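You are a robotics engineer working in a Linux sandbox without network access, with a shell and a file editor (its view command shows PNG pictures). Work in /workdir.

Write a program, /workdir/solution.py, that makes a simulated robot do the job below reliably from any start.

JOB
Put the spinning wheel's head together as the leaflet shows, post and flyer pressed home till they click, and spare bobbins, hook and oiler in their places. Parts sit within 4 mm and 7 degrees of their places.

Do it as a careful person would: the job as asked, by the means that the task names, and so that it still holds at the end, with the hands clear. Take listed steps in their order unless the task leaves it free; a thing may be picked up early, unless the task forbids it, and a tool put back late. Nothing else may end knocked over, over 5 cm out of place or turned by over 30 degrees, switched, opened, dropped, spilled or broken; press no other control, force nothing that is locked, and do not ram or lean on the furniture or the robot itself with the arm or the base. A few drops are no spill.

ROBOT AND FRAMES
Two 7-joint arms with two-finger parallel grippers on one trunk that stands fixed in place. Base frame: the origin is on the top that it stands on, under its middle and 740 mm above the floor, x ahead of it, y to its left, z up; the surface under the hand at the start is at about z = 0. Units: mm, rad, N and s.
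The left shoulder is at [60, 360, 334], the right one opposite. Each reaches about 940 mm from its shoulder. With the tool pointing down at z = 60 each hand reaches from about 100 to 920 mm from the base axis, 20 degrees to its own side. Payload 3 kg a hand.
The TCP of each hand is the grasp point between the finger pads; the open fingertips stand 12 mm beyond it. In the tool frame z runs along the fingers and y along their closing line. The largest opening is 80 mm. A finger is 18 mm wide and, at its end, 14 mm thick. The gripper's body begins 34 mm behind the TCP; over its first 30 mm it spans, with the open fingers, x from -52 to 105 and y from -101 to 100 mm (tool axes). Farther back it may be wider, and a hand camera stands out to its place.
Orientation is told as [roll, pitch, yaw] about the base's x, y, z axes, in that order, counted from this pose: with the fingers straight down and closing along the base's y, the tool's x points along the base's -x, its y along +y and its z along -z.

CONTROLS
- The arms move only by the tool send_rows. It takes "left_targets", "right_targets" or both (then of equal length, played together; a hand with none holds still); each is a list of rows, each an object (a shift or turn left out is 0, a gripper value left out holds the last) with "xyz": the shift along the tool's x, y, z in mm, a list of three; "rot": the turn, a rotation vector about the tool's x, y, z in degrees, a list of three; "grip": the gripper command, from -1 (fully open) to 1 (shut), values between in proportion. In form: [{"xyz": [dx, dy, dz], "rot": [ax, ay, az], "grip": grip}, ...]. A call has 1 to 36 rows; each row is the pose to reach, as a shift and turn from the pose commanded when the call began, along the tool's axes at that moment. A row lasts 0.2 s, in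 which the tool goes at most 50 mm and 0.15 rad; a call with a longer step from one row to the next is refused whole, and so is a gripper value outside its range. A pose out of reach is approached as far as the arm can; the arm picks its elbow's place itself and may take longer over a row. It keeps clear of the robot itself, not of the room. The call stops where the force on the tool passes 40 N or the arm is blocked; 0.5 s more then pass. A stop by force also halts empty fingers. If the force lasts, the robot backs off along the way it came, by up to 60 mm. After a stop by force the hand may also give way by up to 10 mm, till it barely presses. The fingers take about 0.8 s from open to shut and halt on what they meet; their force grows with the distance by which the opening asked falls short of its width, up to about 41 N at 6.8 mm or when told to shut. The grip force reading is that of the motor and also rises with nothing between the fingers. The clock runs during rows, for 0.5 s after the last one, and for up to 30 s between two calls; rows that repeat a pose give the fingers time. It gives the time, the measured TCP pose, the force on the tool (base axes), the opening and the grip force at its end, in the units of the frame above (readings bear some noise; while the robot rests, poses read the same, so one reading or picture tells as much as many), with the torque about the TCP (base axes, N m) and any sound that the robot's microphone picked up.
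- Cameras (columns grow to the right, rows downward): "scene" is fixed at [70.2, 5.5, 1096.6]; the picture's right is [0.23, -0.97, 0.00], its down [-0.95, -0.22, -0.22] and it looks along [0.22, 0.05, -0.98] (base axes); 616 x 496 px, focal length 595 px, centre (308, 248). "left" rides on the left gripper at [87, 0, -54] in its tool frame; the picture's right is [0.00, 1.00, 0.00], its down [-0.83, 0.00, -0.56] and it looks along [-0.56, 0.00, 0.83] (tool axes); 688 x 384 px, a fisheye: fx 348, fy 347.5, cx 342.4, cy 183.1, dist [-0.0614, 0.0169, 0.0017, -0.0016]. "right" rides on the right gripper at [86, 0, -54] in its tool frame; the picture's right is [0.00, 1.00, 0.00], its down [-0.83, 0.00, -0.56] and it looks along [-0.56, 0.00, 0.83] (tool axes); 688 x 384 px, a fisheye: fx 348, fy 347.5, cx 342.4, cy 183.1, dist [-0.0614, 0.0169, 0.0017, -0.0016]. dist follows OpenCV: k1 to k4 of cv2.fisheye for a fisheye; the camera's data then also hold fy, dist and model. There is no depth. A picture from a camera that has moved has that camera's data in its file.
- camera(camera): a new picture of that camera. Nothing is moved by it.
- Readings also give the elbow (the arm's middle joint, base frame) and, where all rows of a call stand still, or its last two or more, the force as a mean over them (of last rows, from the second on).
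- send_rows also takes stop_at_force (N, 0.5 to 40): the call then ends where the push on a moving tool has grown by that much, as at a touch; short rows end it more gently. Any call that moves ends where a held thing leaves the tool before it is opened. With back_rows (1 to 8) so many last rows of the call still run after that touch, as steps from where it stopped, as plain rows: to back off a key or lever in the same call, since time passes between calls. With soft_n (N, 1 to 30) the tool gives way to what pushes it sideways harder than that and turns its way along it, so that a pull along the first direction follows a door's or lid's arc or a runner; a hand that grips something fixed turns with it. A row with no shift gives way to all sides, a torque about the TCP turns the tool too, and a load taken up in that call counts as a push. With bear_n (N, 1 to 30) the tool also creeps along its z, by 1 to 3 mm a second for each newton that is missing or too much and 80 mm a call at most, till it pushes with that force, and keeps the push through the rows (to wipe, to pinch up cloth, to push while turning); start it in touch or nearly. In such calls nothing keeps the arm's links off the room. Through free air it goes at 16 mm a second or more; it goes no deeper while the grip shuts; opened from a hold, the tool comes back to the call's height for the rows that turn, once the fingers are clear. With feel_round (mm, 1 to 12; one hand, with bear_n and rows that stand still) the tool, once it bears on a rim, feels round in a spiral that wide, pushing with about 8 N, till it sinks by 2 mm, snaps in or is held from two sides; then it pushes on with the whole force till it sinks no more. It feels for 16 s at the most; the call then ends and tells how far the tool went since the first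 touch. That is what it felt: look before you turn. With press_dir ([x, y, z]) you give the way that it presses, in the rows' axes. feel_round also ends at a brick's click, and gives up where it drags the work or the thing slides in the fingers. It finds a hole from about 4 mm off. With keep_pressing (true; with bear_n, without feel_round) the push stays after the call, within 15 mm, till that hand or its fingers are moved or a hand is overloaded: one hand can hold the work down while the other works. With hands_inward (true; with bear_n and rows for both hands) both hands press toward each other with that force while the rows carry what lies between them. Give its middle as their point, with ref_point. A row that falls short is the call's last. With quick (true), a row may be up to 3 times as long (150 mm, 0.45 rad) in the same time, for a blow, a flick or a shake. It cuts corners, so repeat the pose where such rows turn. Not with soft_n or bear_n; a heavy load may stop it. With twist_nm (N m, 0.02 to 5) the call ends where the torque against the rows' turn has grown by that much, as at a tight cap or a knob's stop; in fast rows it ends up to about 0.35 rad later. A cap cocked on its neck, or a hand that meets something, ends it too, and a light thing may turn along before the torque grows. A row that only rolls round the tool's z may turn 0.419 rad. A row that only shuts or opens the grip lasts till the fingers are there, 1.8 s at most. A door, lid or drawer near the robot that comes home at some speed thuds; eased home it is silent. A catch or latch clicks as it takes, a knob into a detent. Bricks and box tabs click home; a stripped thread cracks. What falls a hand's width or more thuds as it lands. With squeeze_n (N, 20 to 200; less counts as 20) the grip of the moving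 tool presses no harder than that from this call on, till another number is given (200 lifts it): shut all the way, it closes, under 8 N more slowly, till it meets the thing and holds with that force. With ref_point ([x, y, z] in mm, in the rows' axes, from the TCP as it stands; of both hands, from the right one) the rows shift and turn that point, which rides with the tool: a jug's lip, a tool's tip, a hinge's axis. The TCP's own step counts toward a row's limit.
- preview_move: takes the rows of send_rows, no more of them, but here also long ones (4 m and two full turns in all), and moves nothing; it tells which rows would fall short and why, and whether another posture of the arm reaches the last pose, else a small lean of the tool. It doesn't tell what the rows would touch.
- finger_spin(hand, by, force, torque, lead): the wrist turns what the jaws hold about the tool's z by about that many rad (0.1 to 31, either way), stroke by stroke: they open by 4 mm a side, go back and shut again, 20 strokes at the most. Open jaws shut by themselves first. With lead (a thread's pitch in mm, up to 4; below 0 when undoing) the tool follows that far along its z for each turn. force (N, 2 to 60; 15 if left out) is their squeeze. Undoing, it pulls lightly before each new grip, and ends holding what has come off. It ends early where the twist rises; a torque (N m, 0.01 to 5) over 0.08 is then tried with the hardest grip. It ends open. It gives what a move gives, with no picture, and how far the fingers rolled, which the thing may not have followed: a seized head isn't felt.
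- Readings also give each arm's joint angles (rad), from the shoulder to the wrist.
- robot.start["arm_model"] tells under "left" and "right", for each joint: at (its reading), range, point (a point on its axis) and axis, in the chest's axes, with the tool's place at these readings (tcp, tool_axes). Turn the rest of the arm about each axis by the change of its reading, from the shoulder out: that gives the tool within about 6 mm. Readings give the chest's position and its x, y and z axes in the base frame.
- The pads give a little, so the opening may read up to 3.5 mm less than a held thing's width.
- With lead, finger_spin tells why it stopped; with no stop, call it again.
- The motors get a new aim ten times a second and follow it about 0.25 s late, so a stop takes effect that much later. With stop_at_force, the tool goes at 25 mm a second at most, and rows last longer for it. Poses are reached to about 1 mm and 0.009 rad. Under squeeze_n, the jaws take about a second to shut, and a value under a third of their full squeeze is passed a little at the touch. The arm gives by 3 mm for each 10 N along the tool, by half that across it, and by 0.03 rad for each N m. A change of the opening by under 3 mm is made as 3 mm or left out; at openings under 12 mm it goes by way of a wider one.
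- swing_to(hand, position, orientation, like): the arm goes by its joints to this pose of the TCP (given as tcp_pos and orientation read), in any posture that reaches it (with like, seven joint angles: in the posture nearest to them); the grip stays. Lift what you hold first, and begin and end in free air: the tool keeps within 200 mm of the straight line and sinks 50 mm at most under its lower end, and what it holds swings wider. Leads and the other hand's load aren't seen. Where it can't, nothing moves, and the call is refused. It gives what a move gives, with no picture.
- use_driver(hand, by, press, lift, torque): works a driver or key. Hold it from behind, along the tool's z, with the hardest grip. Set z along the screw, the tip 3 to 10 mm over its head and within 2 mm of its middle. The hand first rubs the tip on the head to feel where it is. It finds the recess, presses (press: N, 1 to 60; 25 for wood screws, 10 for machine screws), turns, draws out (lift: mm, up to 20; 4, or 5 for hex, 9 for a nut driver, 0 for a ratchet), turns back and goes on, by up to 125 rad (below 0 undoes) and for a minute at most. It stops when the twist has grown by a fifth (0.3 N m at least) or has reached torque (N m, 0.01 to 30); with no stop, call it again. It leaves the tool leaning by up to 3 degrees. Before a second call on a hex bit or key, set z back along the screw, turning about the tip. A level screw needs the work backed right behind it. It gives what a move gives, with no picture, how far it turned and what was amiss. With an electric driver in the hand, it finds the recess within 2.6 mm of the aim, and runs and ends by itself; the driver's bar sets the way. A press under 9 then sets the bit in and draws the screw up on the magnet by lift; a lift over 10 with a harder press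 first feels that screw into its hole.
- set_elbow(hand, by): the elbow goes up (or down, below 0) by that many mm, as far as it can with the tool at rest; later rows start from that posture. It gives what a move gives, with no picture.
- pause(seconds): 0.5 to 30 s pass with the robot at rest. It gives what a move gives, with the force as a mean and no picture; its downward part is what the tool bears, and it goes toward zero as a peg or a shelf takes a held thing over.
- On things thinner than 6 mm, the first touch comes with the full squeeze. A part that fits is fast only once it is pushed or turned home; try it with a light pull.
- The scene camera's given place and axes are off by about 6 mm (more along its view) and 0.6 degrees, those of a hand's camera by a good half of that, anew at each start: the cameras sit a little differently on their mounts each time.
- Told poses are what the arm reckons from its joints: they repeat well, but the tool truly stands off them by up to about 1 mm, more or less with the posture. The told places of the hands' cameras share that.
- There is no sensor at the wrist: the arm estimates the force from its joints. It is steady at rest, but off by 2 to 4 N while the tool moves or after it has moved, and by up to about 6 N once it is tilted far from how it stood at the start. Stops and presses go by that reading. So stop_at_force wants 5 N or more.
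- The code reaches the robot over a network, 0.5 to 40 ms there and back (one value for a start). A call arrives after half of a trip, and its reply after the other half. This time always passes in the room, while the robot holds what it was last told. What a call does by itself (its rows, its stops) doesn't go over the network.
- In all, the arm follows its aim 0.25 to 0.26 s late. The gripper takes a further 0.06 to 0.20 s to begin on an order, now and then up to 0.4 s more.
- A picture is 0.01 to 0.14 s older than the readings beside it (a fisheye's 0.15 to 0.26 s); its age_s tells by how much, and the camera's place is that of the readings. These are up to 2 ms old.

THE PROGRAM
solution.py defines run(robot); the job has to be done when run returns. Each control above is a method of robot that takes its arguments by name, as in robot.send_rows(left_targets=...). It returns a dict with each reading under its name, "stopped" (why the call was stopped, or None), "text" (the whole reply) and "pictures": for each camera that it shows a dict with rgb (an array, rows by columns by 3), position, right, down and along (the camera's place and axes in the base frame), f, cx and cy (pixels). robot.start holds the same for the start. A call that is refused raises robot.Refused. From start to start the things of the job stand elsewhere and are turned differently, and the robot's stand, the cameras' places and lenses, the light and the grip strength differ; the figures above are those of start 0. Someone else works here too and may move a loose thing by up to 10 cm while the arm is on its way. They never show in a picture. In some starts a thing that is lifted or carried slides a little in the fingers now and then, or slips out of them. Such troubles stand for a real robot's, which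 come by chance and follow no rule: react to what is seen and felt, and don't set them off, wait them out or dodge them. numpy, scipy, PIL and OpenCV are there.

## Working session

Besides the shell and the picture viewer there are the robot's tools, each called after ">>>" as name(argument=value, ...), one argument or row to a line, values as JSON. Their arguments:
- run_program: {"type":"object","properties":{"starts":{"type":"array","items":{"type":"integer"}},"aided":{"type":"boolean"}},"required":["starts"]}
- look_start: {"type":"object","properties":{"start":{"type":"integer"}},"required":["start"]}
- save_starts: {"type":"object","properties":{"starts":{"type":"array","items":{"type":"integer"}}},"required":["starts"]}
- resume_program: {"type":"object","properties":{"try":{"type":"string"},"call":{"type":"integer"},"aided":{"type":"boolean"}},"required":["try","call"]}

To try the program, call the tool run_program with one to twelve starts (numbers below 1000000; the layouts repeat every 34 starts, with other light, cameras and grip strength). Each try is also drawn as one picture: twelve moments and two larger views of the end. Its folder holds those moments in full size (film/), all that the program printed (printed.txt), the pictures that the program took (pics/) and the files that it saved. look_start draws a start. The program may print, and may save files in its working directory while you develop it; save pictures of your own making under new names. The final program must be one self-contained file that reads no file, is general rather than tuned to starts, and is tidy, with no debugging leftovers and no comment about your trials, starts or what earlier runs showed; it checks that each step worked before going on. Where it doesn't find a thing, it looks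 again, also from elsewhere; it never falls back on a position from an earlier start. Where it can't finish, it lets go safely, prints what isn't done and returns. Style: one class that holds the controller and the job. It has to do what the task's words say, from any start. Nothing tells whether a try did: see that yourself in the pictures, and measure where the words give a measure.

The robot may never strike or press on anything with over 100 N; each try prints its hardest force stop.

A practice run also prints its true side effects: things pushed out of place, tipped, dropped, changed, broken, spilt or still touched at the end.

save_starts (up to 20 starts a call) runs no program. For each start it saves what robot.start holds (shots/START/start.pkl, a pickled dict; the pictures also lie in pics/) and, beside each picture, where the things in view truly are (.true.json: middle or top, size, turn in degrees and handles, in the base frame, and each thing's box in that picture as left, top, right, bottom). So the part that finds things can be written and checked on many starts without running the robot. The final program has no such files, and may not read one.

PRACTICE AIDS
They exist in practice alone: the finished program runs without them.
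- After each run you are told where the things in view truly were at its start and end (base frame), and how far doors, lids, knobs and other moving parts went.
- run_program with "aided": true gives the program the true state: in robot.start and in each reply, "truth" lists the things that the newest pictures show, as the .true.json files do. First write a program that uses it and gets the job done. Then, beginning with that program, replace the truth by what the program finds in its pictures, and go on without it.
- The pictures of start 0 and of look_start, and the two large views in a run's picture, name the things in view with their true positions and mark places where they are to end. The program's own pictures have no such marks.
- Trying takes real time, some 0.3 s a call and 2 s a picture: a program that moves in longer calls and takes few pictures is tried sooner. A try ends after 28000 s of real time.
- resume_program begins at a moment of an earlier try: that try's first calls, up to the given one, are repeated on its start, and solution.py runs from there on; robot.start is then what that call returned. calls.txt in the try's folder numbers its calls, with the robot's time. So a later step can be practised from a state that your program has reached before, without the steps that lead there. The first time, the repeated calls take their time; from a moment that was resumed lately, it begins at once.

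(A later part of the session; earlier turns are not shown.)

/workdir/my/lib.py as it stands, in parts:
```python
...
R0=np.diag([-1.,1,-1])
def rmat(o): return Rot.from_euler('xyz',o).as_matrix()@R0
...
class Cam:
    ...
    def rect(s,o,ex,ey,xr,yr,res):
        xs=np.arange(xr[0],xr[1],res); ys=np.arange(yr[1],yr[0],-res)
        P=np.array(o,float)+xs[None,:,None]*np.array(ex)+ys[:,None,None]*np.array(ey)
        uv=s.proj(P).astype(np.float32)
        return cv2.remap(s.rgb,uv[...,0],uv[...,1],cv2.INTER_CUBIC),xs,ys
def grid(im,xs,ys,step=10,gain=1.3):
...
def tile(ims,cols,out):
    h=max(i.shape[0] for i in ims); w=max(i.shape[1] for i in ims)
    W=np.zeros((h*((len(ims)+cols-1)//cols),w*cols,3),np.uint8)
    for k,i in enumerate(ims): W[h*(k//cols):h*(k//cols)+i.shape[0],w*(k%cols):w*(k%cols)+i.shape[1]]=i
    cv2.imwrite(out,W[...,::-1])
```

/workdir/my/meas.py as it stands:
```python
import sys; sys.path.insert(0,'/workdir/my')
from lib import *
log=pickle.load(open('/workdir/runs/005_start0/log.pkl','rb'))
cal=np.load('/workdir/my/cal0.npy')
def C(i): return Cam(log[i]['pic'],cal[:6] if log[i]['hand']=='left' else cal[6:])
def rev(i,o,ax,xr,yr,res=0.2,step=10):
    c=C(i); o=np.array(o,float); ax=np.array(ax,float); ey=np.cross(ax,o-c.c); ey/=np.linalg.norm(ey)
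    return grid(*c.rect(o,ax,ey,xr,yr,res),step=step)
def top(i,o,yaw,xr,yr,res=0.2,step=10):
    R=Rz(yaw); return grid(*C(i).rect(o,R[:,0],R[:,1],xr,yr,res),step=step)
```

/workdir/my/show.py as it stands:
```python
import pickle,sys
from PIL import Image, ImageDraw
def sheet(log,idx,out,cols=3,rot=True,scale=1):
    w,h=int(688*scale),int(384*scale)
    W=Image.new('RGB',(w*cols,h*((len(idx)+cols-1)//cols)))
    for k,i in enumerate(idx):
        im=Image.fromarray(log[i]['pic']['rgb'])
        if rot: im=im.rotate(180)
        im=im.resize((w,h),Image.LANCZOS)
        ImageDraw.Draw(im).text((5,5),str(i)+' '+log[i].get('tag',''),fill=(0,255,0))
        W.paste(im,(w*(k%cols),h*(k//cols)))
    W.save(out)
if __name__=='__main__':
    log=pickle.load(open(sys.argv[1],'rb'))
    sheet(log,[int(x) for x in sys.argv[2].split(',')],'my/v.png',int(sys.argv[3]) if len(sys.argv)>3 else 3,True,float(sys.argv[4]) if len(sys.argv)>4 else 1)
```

View /workdir/my/v.png

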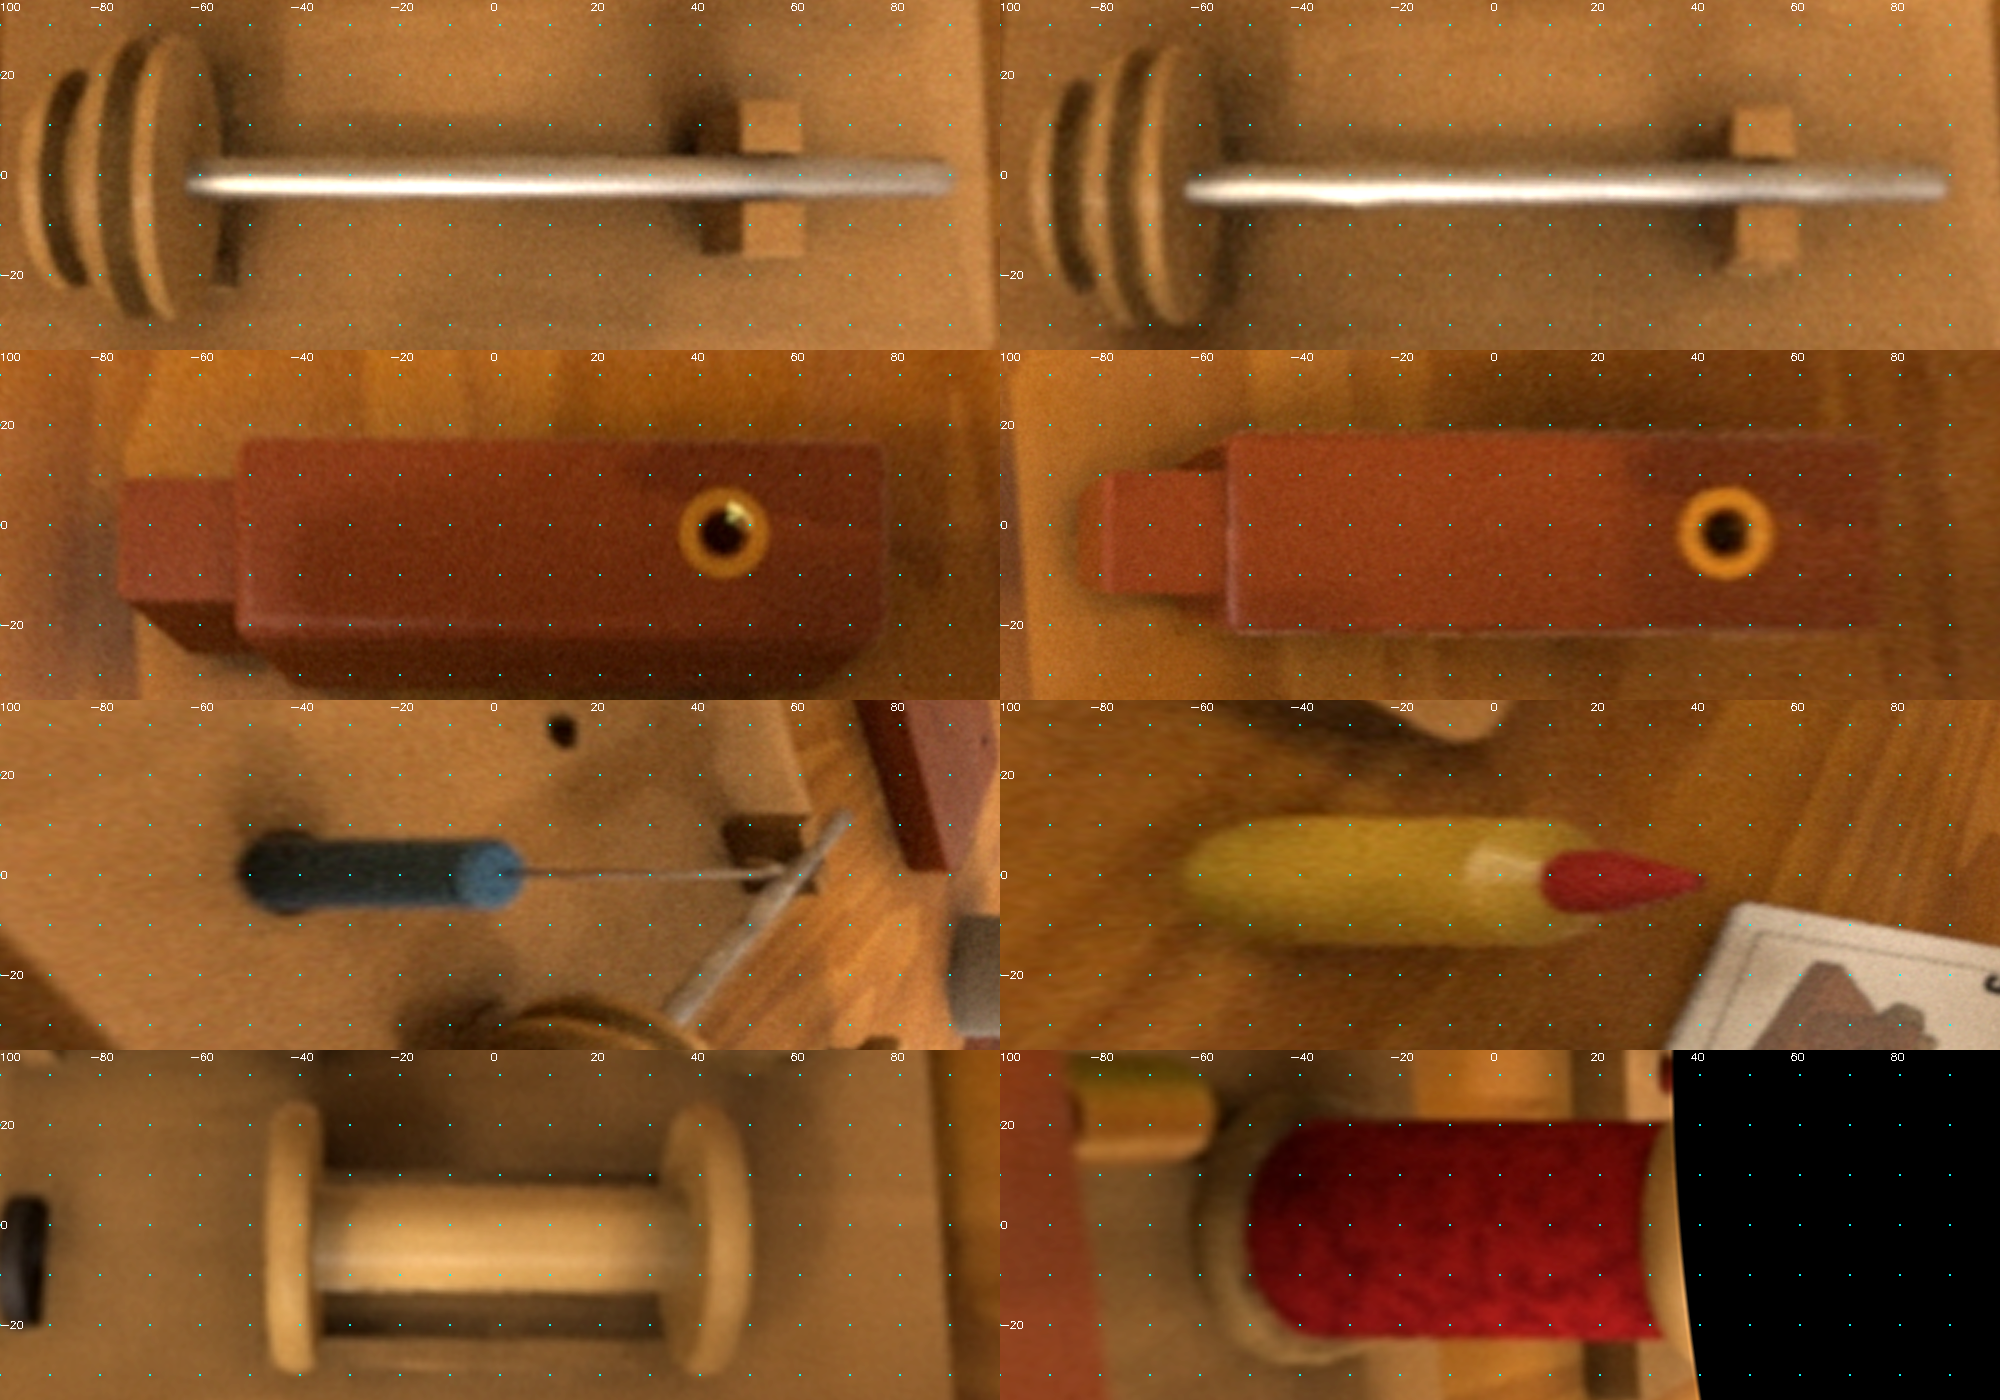

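```bash
cd /workdir/my; cat > kin.py <<'E'
import numpy as np
SHOULDER={'left':np.array([60,360,334.]),'right':np.array([60,-360,334.])}
SIGN={'left':np.array([-1,1,-1,-1,-1,-1,-1.]),'right':np.array([1,1,1,-1,1,-1,1.])}
OFF=np.array([0,0,0,0,0,np.pi,0])
LO=np.array([-2.86234,-1.72788,-2.86234,0.10472,-2.86234,-0.57596,-3.64774]); HI=np.array([2.86234,1.72788,2.86234,3.03687,2.86234,3.12414,2.07694])
DH=[(0,0,0),(0,0,-1),(0,316,1),(82.5,0,1),(-82.5,384,-1),(0,0,1),(88,207,1)]
def fk(hand,q):
    q=np.atleast_2d(q)*SIGN[hand]+OFF
    n=len(q); R=np.tile(np.eye(3),(n,1,1)); p=np.tile(SHOULDER[hand],(n,1)); out=[]
    for i,(a,d,s) in enumerate(DH):
        p=p+a*R[:,:,0]
        if s: R=np.stack([R[:,:,0],s*R[:,:,2],-s*R[:,:,1]],-1)
        c,sn=np.cos(q[:,i])[:,None],np.sin(q[:,i])[:,None]
        R=np.stack([c*R[:,:,0]+sn*R[:,:,1],-sn*R[:,:,0]+c*R[:,:,1],R[:,:,2]],-1)
        p=p+d*R[:,:,2]; out.append((p,R))
    return out
E
cat > t.py <<'E'
from lib import *
from kin import *
np.set_printoptions(precision=3,suppress=True,linewidth=200)
log=pickle.load(open('/workdir/runs/005_start0/log.pkl','rb'))
for l in log[::2]:
    h=l['hand']; st=l['st']; f=fk(h,st[h+'_joint angles']); p,R=f[-1]
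    Rm=rmat(st[h+'_orientation']); c=Cam(l['pic'])
    print(h,R[0].T@(st[h+'_tcp_pos']-p[0]),Rot.from_matrix(R[0].T@Rm).as_rotvec(),f[3][0][0]-st[h+'_elbow'], Rm.T@(c.c-st[h+'_tcp_pos']),Rot.from_matrix(Rm.T@c.R).as_rotvec())
for n in range(0,34,4):
    s=pickle.load(open(f'/workdir/shots/{n}/start.pkl','rb'))
    for h in ['left','right']:
        c=Cam(s['pictures'][h]); Rm=rmat(s[h+'_orientation']);  f=fk(h,s[h+'_joint angles']); p,R=f[-1]
        print(n,h,R[0].T@(s[h+'_tcp_pos']-p[0]),Rm.T@(c.c-s[h+'_tcp_pos']),c.R.T[2]@Rm,c.f,c.pp,c.k,c.rgb.shape,s['pictures']['scene']['rgb'].shape)
print({k:v for k,v in log[3]['st'].items() if k not in('text','truth')})
E
python3 t.py
```

```text
left [-0.137  0.543  0.228] [-0.    0.   -3.14] [-0.004 -0.487 -0.255] [ 87.073  -0.57  -54.072] [-0.466 -0.469  1.52 ]
left [-0.185 -0.387 -0.447] [ 0.002 -0.001  3.141] [-0.258  0.672 -0.436] [ 85.849  -0.026 -53.826] [-0.469 -0.467  1.52 ]
left [ 0.183 -0.097 -0.028] [-0.002  0.001 -3.14 ] [0.173 0.279 0.004] [ 87.387  -0.854 -53.736] [-0.467 -0.467  1.52 ]
left [ 0.152 -0.442  0.358] [-0.    -0.001  3.141] [ 0.349  0.275 -0.013] [ 86.912   0.499 -53.64 ] [-0.468 -0.467  1.52 ]
left [-0.116 -0.256  0.115] [-0.001  0.001  3.141] [ 0.089 -0.774  0.086] [ 86.876   0.565 -53.703] [-0.469 -0.467  1.521]
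left [ 0.336 -0.376 -0.261] [-0.003  0.001 -3.141] [-0.25   0.377 -0.014] [ 86.223  -0.972 -53.974] [-0.468 -0.468  1.519]
left [0.189 0.391 0.051] [-0.002 -0.002 -3.141] [-0.307 -0.217  0.011] [ 87.009  -0.434 -53.925] [-0.467 -0.469  1.521]
left [-0.035 -0.077  0.074] [-0.    -0.001 -3.142] [-0.186  0.175 -0.252] [ 86.814   0.659 -53.994] [-0.467 -0.467  1.521]
left [-0.058  0.416 -0.285] [-0.    -0.004 -3.141] [-0.106  0.363 -0.724] [ 87.23   -0.689 -53.678] [-0.468 -0.468  1.521]
left [ 0.654  0.258 -0.231] [ 0.001 -0.    -3.139] [ 0.154 -0.345  0.301] [ 85.595  -0.181 -54.036] [-0.469 -0.467  1.519]
left [-0.299  0.371 -0.016] [-0.001  0.     3.139] [-0.544  0.051  0.246] [ 85.933   0.548 -53.628] [-0.469 -0.468  1.521]
right [0.137 0.119 0.06 ] [-0.001 -0.     3.141] [-0.064  0.074  0.042] [ 86.235   0.382 -54.163] [-0.466 -0.469  1.521]
right [-0.128 -0.065  0.366] [ 0.001  0.001 -3.141] [-0.687  0.083  0.041] [ 86.154   0.467 -54.355] [-0.467 -0.468  1.52 ]
right [0.025 0.224 0.207] [-0.001 -0.    -3.14 ] [0.171 0.387 0.348] [ 87.243   0.433 -54.247] [-0.468 -0.468  1.519]
right [-0.491 -0.245 -0.18 ] [-0.001 -0.002  3.141] [-0.442  0.446  0.072] [ 87.599  -0.224 -53.802] [-0.468 -0.468  1.519]
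right [0.155 0.496 0.24 ] [0.002 0.003 3.141] [ 0.162 -0.079  0.509] [ 87.334  -0.017 -53.9  ] [-0.469 -0.468  1.52 ]
right [-0.394 -0.191  0.426] [ 0.003  0.002 -3.141] [-0.288 -0.078  0.88 ] [ 85.969   0.074 -54.489] [-0.467 -0.469  1.521]
right [ 0.497 -0.426  0.008] [-0.     0.001  3.139] [0.069 0.204 0.023] [ 86.183  -0.374 -54.532] [-0.467 -0.466  1.522]
right [ 0.859 -0.255 -0.936] [ 0.003 -0.003  3.142] [ 0.084 -0.206  0.338] [ 86.691   0.77  -54.08 ] [-0.467 -0.469  1.519]
0 left [-0.208 -0.791  0.661] [ 87.   -0.7 -53.9] [-0.563 -0.001  0.827] [348.  347.5] [342.4 183.1] [-0.061  0.017  0.002 -0.002] (384, 688, 3) (496, 616, 3)
0 right [-0.032 -0.795 -0.426] [ 86.4   0.7 -54.3] [-0.562 -0.001  0.827] [348.  347.5] [342.4 183.1] [-0.061  0.017  0.002 -0.002] (384, 688, 3) (496, 616, 3)
4 left [-0.227  0.035 -0.328] [ 86.6     0.907 -53.598] [-0.561  0.001  0.828] [348.  347.5] [342.4 183.1] [-0.061  0.017  0.002 -0.002] (384, 688, 3) (496, 616, 3)
4 right [ 0.084  0.229 -0.474] [ 86.   -0.6 -54.3] [-0.562  0.002  0.827] [348.  347.5] [342.4 183.1] [-0.061  0.017  0.002 -0.002] (384, 688, 3) (496, 616, 3)
8 left [-0.106 -0.124  0.19 ] [ 86.591  -1.073 -53.673] [-0.563  0.002  0.827] [348.  347.5] [342.4 183.1] [-0.061  0.017  0.002 -0.002] (384, 688, 3) (496, 616, 3)
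8 right [ 0.049  0.104 -0.294] [ 87.    0.6 -54. ] [-0.563  0.     0.827] [348.  347.5] [342.4 183.1] [-0.061  0.017  0.002 -0.002] (384, 688, 3) (496, 616, 3)
12 left [-0.513 -0.422 -0.184] [ 85.9  -0.2 -53.8] [-0.563 -0.     0.826] [348.  347.5] [342.4 183.1] [-0.061  0.017  0.002 -0.002] (384, 688, 3) (496, 616, 3)
12 right [ 0.101 -0.304 -0.614] [ 87.5   0.  -53.8] [-0.564 -0.     0.826] [348.  347.5] [342.4 183.1] [-0.061  0.017  0.002 -0.002] (384, 688, 3) (496, 616, 3)
16 left [-0.301  0.428 -0.408] [ 86.4   0.4 -53.7] [-0.562  0.001  0.827] [348.  347.5] [342.4 183.1] [-0.061  0.017  0.002 -0.002] (384, 688, 3) (496, 616, 3)
16 right [-0.044 -0.422 -0.325] [ 86.1  -0.7 -53.8] [-0.563  0.     0.827] [348.  347.5] [342.4 183.1] [-0.061  0.017  0.002 -0.002] (384, 688, 3) (496, 616, 3)
20 left [-0.362  0.125  0.569] [ 86.9   0.3 -53.8] [-0.563 -0.002  0.827] [348.  347.5] [342.4 183.1] [-0.061  0.017  0.002 -0.002] (384, 688, 3) (496, 616, 3)
20 right [ 0.223 -0.395 -0.395] [ 86.   -0.2 -53.7] [-0.563 -0.001  0.827] [348.  347.5] [342.4 183.1] [-0.061  0.017  0.002 -0.002] (384, 688, 3) (496, 616, 3)
24 left [-0.419 -0.005 -0.102] [ 86.5   0.6 -53.6] [-0.562  0.002  0.827] [348.  347.5] [342.4 183.1] [-0.061  0.017  0.002 -0.002] (384, 688, 3) (496, 616, 3)
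24 right [ 0.029 -0.348  0.368] [ 87.1  -0.7 -53.5] [-0.562  0.002  0.827] [348.  347.5] [342.4 183.1] [-0.061  0.017  0.002 -0.002] (384, 688, 3) (496, 616, 3)
28 left [-0.263  0.044  0.223] [ 86.3   0.3 -53.6] [-0.562 -0.001  0.827] [348.  347.5] [342.4 183.1] [-0.061  0.017  0.002 -0.002] (384, 688, 3) (496, 616, 3)
28 right [ 0.027  0.018 -0.584] [ 86.199  -0.472 -53.7  ] [-0.562 -0.     0.827] [348.  347.5] [342.4 183.1] [-0.061  0.017  0.002 -0.002] (384, 688, 3) (496, 616, 3)
32 left [ 0.299 -0.211 -0.15 ] [ 86.9   0.9 -53.7] [-0.562  0.001  0.827] [348.  347.5] [342.4 183.1] [-0.061  0.017  0.002 -0.002] (384, 688, 3) (496, 616, 3)
32 right [ 0.125 -0.114 -0.037] [ 86.2  -0.3 -54.1] [-0.562  0.     0.827] [348.  347.5] [342.4 183.1] [-0.061  0.017  0.002 -0.002] (384, 688, 3) (496, 616, 3)
{'stopped': None, 'clock': 14.3, 'left_tcp_pos': [296.7, 341.9, 227.7], 'left_orientation': [0.003, 0.173, -1.051], 'left_wrist_force': [2.3, -0.4, 0.0], 'left_mean force': [2.59, 0.61, 0.31], 'left_ft_torque': [0.22, 0.31, -0.11], 'left_gripper_width': 80.1, 'left_grip_force': 0.1, 'left_joint angles': [-0.689, -1.339, 1.03, 3.002, 0.831, 1.403, -1.592], 'left_elbow': [-124.9, 116.0, 448.0], 'right_tcp_pos': [400.0, -400.0, 350.5], 'right_orientation': [0.0, 0.0, 0.0], 'right_wrist_force': [-0.7, 1.1, 0.3], 'right_mean force': [-0.7, 1.14, 0.31], 'right_ft_torque': [-0.04, -0.03, -0.02], 'right_gripper_width': 80.1, 'right_grip_force': 0.0, 'right_joint angles': [0.072, -0.677, -0.168, 2.642, -0.115, 1.173, -0.016], 'right_elbow': [-73.0, -383.2, 630.9], "left joints allow a turn about the tool's z of": [2.269, -0.524], 'chest position': [0.0, -0.0, 334.0], 'chest axes': [[1.0, 0.0, 0.0], [0.0, 1.0, 0.0], [0.0, 0.0, 1.0]]}
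```

```bash
cd /workdir
cat > my/dev.py <<'E'
import sys; sys.path.insert(0,'/workdir/my')
from lib import *
import kin
np.set_printoptions(precision=3,suppress=True,linewidth=200)
MC=np.array([86.6,0,-53.9]); MR=np.array([[0,1,0],[-.827,0,-.562],[-.562,0,.827]]).T
class A:
    def __init__(s,r):
        s.r=r; s.st=r.start; s.log=[]
    def pose(s,h): return np.array(s.st[h+'_tcp_pos']), rmat(s.st[h+'_orientation'])
    def rows(s,h,p,R,step=45):
        p0,Ra=s.pose(h)
        d=Ra.T@(np.array(p)-p0); w=Rot.from_matrix(Ra.T@R).as_rotvec()
        n=int(max(np.linalg.norm(d)/step,np.linalg.norm(w)/0.14))+1
        return [{'xyz':list(d*i/n),'rot':list(np.degrees(w)*i/n)} for i in range(1,n+1)]
    def move(s,h,p,R,step=45,**k):
        rows=s.rows(h,p,R,step); rows+=[rows[-1]]*2
        s.st=s.r.send_rows(**{h+'_targets':rows},**k)
        return s.st
    def grip(s,h,g,**k):
        s.st=s.r.send_rows(**{h+'_targets':[{'grip':g}]*3},**k); return s.st
    def snap(s,h,tag=''):
        q=s.r.camera(camera=h)
        s.log.append(dict(tag=tag,hand=h,pic=q['pictures'][h],st={k:v for k,v in s.st.items() if k!='pictures'},truth=q.get('truth')))
        return q
    def look(s,h,t,yaw,pitch,d,tag):
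        R=rmat([0,np.radians(pitch),np.radians(yaw)])
        c=np.array(t)-d*(R@MR[:,2])
        p=c-R@MC
        s.move(h,p,R)
        print(tag,len(s.log),np.round(p),s.st[h+'_tcp_pos'],s.st['stopped'],s.st[h+'_joint angles'])
        return s.snap(h,tag)
    def save(s): pickle.dump(s.log,open('log.pkl','wb'))
E
cat > solution.py <<'E'
import sys; sys.path.insert(0,'/workdir/my')
from dev import *
def run(robot):
    a=A(robot); L='left'; Rr='right'
    a.move(Rr,[400,-300,400],rmat([0,0,0]))
    a.move(L,[420,150,400],rmat([0,0,0]))
    T=[420,150,460]
    a.move(Rr,[400,-200,400],rmat([0,0,1.57]))
    a.look(Rr,T,90,-55,330,'hand side')
    a.move(L,[420,150,400],rmat([0,0,1.57]))
    a.snap(Rr,'hand back')
    a.grip(L,1); a.snap(Rr,'closed'); a.snap(L,'closed own'); print(a.st['text'])
    a.grip(L,0); a.snap(L,'half own'); print(a.st['left_gripper_width'])
    a.grip(L,-1)
    a.move(L,[420,150,400],rmat([0,0,-1.57]))
    a.snap(Rr,'hand front')
    a.grip(L,0.5); a.snap(Rr,'hand front 20'); print(a.st['left_gripper_width'])
    a.move(L,[420,150,400],rmat([0.9,0,-1.57*0]))
    a.snap(Rr,'tilted')
    a.move(L,[420,150,400],rmat([-0.9,0,0]))
    a.snap(Rr,'tilted')
    a.move(L,[420,150,400],rmat([0,0,0]))
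    a.move(Rr,[400,-300,400],rmat([0,0,0]))
    r=robot.preview_move(left_targets=[{'xyz':[100,100,200]},{'xyz':[300,200,300]}]); print(r)
    r=robot.preview_move(left_targets=[{'xyz':[10,10,20]}]); print(r)
    for like in ([0.9,0.3,-0.9,2.2,-0.5,1.2,0.3],[-0.9,-0.5,1.4,2.4,0.6,1.2,0.3]):
        p,R=kin.fk(L,like)[-1]; R=R[0]@np.diag([-1,-1,1.]); o=Rot.from_matrix(R@R0.T).as_euler('xyz')
        try:
            t=a.st['clock']
            a.st=robot.swing_to(hand=L,position=list(p[0]),orientation=list(o),like=like); print(p,like,t,a.st['text'])
        except robot.Refused as e: print('refused',e)
    a.move(L,[420,250,300],rmat([0,0,0]))
    c0=Cam(a.snap(L)['pictures'][L])
    for d in ([.3,0,0],[.3,0,0],[-.6,0,0],[0,.3,0],[0,.3,0],[0,-.6,0],[0,0,.5],[0,0,-.5],[2,0,0],[-2,0,0]):
        a.st=robot.send_rows(left_targets=[{'xyz':d}]*2)
        c=Cam(a.snap(L)['pictures'][L]); print(d,rmat([0,0,0]).T@(c.c-c0.c),a.st['left_tcp_pos'],a.st['left_mean force'] if 'left_mean force' in a.st else '')
    a.save()
E
```

```text
(no output)
```

>>> run_program(
  starts=[0],
  aided=true,
)

```text
start 0: the program ran to its end; ended at 56 s after 49 calls; force stops 0; side effects: none; picture: runs/006_start0/film.png
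truly, at the start (base frame, mm): spinning head base middle [284.0, 15.0, 15.0], turned -171.0 degrees; whorl spindle middle [248.0, 305.0, 47.0], turned -10.0 degrees; leather washer middle [244.0, -182.0, 25.0], turned -177.0 degrees; empty bobbin middle [250.0, -279.0, 46.0], turned -177.0 degrees; tension knob middle [107.0, 211.0, 20.0], turned 160.0 degrees; blue threading hook middle [315.0, 383.0, 61.0], turned -88.0 degrees; yellow oiler middle [429.0, 174.0, 40.0], turned -45.0 degrees; steel bobbin pin middle [396.0, 236.0, 65.0], turned -88.0 degrees; red wool bobbin middle [320.0, -333.0, 63.0], turned -87.0 degrees; steel bobbin pin middle [393.0, 311.0, 65.0], turned -88.0 degrees; green wool bobbin middle [395.0, -330.0, 63.0], turned -87.0 degrees; bearing post middle [304.0, 533.0, 18.0], turned 176.0 degrees; wooden flyer middle [340.0, -225.0, 38.0], turned 90.0 degrees; spinning head leaflet middle [618.0, 8.0, 133.0], turned -89.0 degrees; bobbin board middle [315.0, -263.0, 18.0], turned -87.0 degrees; spindle parts board middle [316.0, 308.0, 25.0], turned -88.0 degrees
truly, at the end (base frame, mm): spinning head base middle [284.0, 15.0, 15.0], turned -171.0 degrees; whorl spindle middle [248.0, 305.0, 47.0], turned -10.0 degrees; leather washer middle [244.0, -182.0, 25.0], turned -177.0 degrees; empty bobbin middle [250.0, -279.0, 46.0], turned -177.0 degrees; tension knob middle [107.0, 211.0, 20.0], turned 160.0 degrees; blue threading hook middle [315.0, 383.0, 61.0], turned -88.0 degrees; yellow oiler middle [429.0, 174.0, 40.0], turned -45.0 degrees; steel bobbin pin middle [396.0, 236.0, 65.0], turned -88.0 degrees; red wool bobbin middle [320.0, -333.0, 63.0], turned -87.0 degrees; steel bobbin pin middle [393.0, 311.0, 65.0],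 turned -88.0 degrees; green wool bobbin middle [395.0, -330.0, 63.0], turned -87.0 degrees; bearing post middle [304.0, 533.0, 18.0], turned 176.0 degrees; wooden flyer middle [340.0, -225.0, 38.0], turned 90.0 degrees; spindle parts board middle [316.0, 308.0, 25.0], turned -88.0 degrees; spinning head leaflet middle [618.0, 8.0, 133.0], turned -89.0 degrees; bobbin board middle [315.0, -263.0, 18.0], turned -87.0 degrees
33.0], 'size': [420.0, 193.0, 265.0], 'yaw': -89.0, 'tilt': 0, 'foot_top_z': [0.0, 265.0]}, {'name': 'bobbin board', 'centre': [315.0, -263.0, 18.0], 'size': [220.0, 215.0, 36.0], 'yaw': -87.0, 'tilt': 0, 'foot_top_z': [0.0, 36.0]}, {'name': 'spindle parts board', 'centre': [316.0, 308.0, 25.0], 'size': [220.0, 215.0, 50.0], 'yaw': -88.0, 'tilt': 0, 'foot_top_z': [0.0, 50.0]}], 'pictures': {}}
[[529.424 457.212 214.997]] [0.9, 0.3, -0.9, 2.2, -0.5, 1.2, 0.3] 38.2 clock: 40.8
left_tcp_pos: [529.5, 457.6, 214.7]
left_orientation: [0.747, 0.321, 0.162]
left_wrist_force: [0.8, -1.9, 1.3]
left_ft_torque: [0.04, -0.02, -0.09]
left_gripper_width: 20.3
left_grip_force: 0.1
left_joint angles: [0.867, 0.291, -0.867, 2.197, -0.511, 1.206, 0.311]
left_elbow: [200.1, 292.1, 621.1]
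right_tcp_pos: [399.9, -300.2, 400.4]
right_orientation: [-0.003, -0.005, 0.002]
right_wrist_force: [0.0, 0.8, 0.0]
right_ft_torque: [-0.05, 0.17, 0.07]
right_gripper_width: 80.1
right_grip_force: 0.0
right_joint angles: [0.082, -0.688, 0.077, 2.529, 0.047, 1.295, 0.126]
right_elbow: [-76.8, -364.8, 630.0]
chest position: [0.0, -0.0, 334.0]
chest axes: [[1.0, 0.0, -0.0001], [0.0, 1.0, 0.0], [0.0001, 0.0, 1.0]]
[[413.263 129.105 221.83 ]] [-0.9, -0.5, 1.4, 2.4, 0.6, 1.2, 0.3] 40.8 clock: 45.1
left_tcp_pos: [413.3, 128.9, 222.1]
left_orientation: [0.098, 0.243, 0.225]
left_wrist_force: [0.3, -0.3, 1.5]
left_ft_torque: [0.07, 0.03, 0.17]
left_gripper_width: 20.3
left_grip_force: 0.0
left_joint angles: [-0.878, -0.457, 1.386, 2.405, 0.564, 1.176, 0.328]
left_elbow: [42.0, 211.0, 624.0]
right_tcp_pos: [399.9, -300.3, 400.5]
right_orientation: [-0.003, -0.007, 0.002]
right_wrist_force: [-0.1, 1.0, 0.0]
right_ft_torque: [-0.08, 0.14, 0.06]
right_gripper_width: 80.1
right_grip_force: 0.0
right_joint angles: [0.082, -0.689, 0.077, 2.529, 0.047, 1.295, 0.126]
right_elbow: [-76.8, -364.8, 630.0]
chest position: [0.0, -0.0, 334.0]
chest axes: [[1.0, 0.0, 0.0], [0.0, 1.0, 0.0], [0.0, 0.0, 1.0]]
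[0.3, 0, 0] [ 0.1 -0.2  0.2] [419.7, 250.3, 300.0] 
[0.3, 0, 0] [ 0.1 -0.2  0.2] [419.7, 250.3, 300.0] 
[-0.6, 0, 0] [ 0.1 -0.2  0.2] [419.7, 250.3, 300.0] 
[0, 0.3, 0] [ 0.1 -0.2  0.2] [419.7, 250.3, 300.0] 
[0, 0.3, 0] [ 0.1 -0.2  0.2] [419.7, 250.3, 300.0] 
[0, -0.6, 0] [ 0.1 -0.2  0.2] [419.7, 250.3, 300.0] 
[0, 0, 0.5] [-0.1  0.1  0.9] [419.8, 250.3, 299.7] 
[0, 0, -0.5] [-0.1  0.1  0.9] [419.8, 250.3, 299.8] 
[2, 0, 0] [ 2.  -0.4  0.8] [417.6, 249.9, 299.6] 
[-2, 0, 0] [-0.1  0.   0.8] [419.7, 250.2, 299.3]
```

```bash
cd /workdir; grep -a "^{'stopped" runs/006_start0/printed.txt | sed "s/'truth.*//" | cut -c1-900; sed -n 1,12p runs/006_start0/printed.txt | cut -c1-200; python3 my/show.py runs/006_start0/log.pkl 0,1,2,3,4,5,6,7,8
```

```text
{'stopped': None, 'text': 'left hand would fall short: row 2 (row 2: joint 2, 4 at its end (1 is at the shoulder); short by 209.0 mm and 0.0 rad; no clear posture reaches the last pose from here)', 'left hand would fall short': 'row 2 (row 2: joint 2, 4 at its end (1 is at the shoulder); short by 209.0 mm and 0.0 rad; no clear posture reaches the last pose from here)', 
{'stopped': None, 'text': 'every row is in reach', 'every row is in reach': '', 
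hand side 0 [420. -86. 505.] [419.3, -86.6, 504.1] None [0.991, -0.67, -0.468, 2.447, 0.682, 0.869, -1.374]
clock: 15.0
left_tcp_pos: [419.9, 149.9, 399.8]
left_orientation: [0.004, -0.004, 1.566]
left_wrist_force: [-0.7, 0.3, -0.1]
left_mean force: [-0.64, 0.25, -0.13]
left_ft_torque: [0.08, -0.02, 0.13]
left_gripper_width: 0.0
left_grip_force: 28.9
left_joint angles: [-0.063, -0.51, 0.503, 2.337, 0.246, 1.274, 1.876]
left_elbow: [-28.9, 314.9, 644.9]
right_tcp_pos: [419.2, -86.7, 504.0]
```

View /workdir/my/v.png

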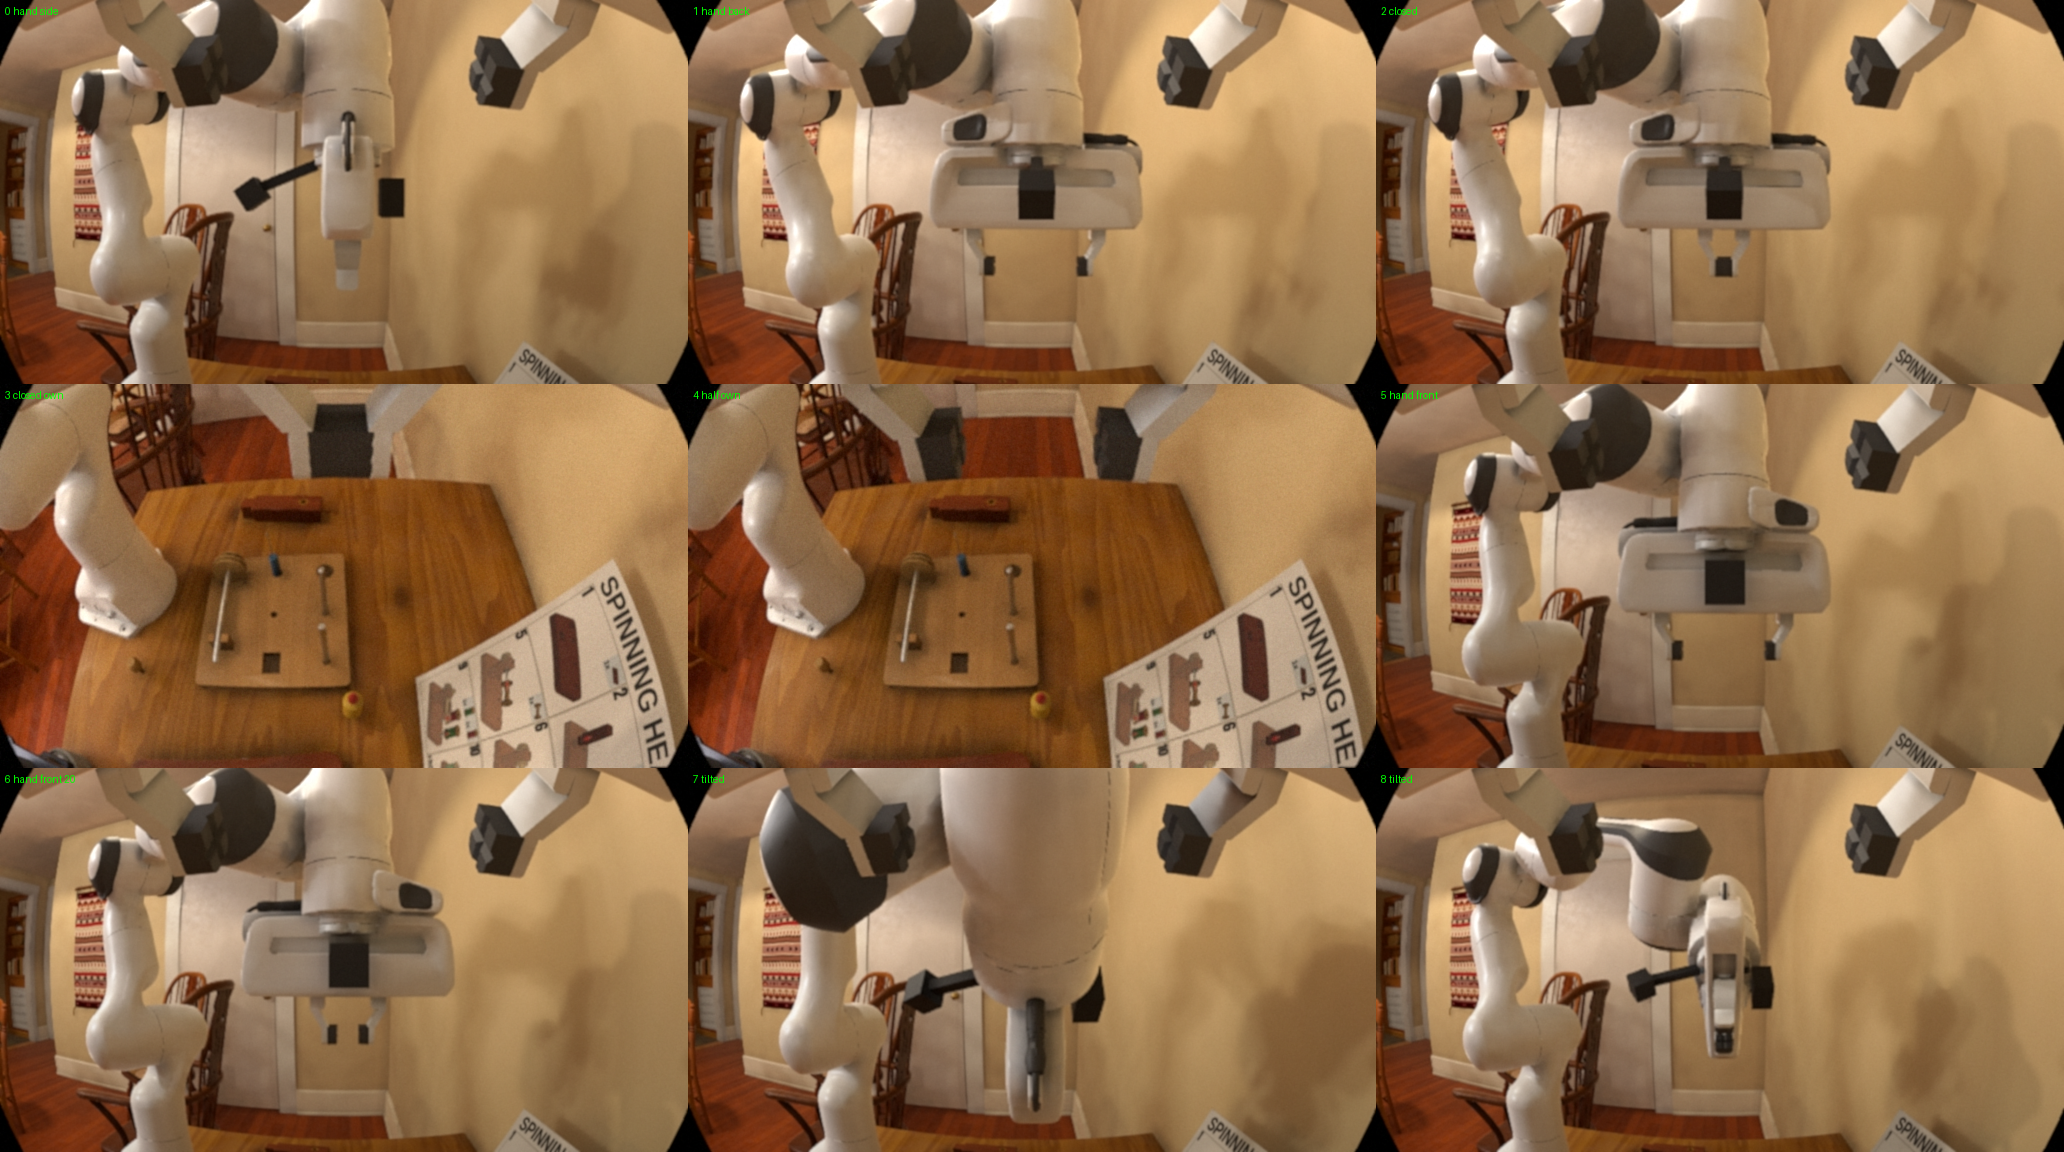

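```bash
cd /workdir/my; cat > t.py <<'E'
from lib import *
log=pickle.load(open('/workdir/runs/006_start0/log.pkl','rb'))
cal=np.load('/workdir/my/cal0.npy')
ims=[]
for i,ax,off in [(0,0,0),(1,1,0),(2,1,0)]:
    st=log[i]['st']; R=rmat(st['left_orientation']); p=np.array(st['left_tcp_pos'])
    c=Cam(log[i]['pic'],cal[6:]); print(R.T@(c.c-p))
    ims.append(grid(*c.rect(p,R[:,ax],-R[:,2],(-125,125),(-25,260),0.4),gain=1.2))
tile(ims,3,'v.png')
E
python3 t.py
```

```text
[   0.77983605 -334.98914555  -65.10985421]
[334.42478671  -0.45838572 -66.75262734]
[334.3244239   -0.45805749 -66.85222693]
```

View /workdir/my/v.png

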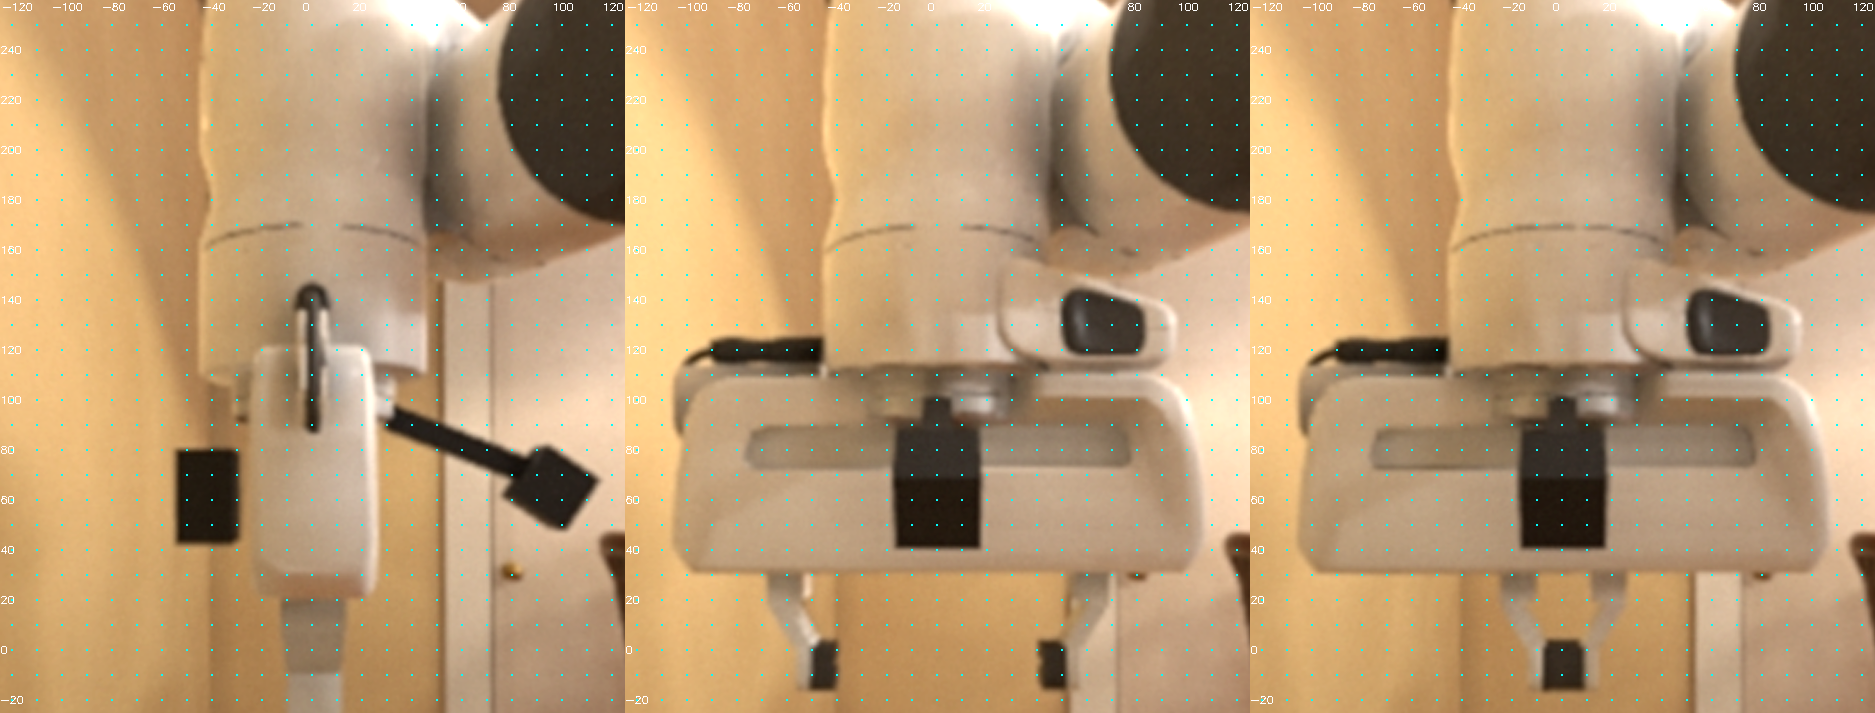

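```bash
cd /workdir
cd my; cat > t.py <<'E'
from meas import *
ims=[top(i,[315,-263,z],-87,(-125,125),(-120,120),0.36) for i,z in [(21,20),(32,47),(28,47)]]+[top(i,[316,308,20],-88,(-125,125),(-120,120),0.36) for i in [0,2,7]]
tile(ims,3,'/workdir/my/v.png')
E
python3 t.py
```

```text
(no output)
```

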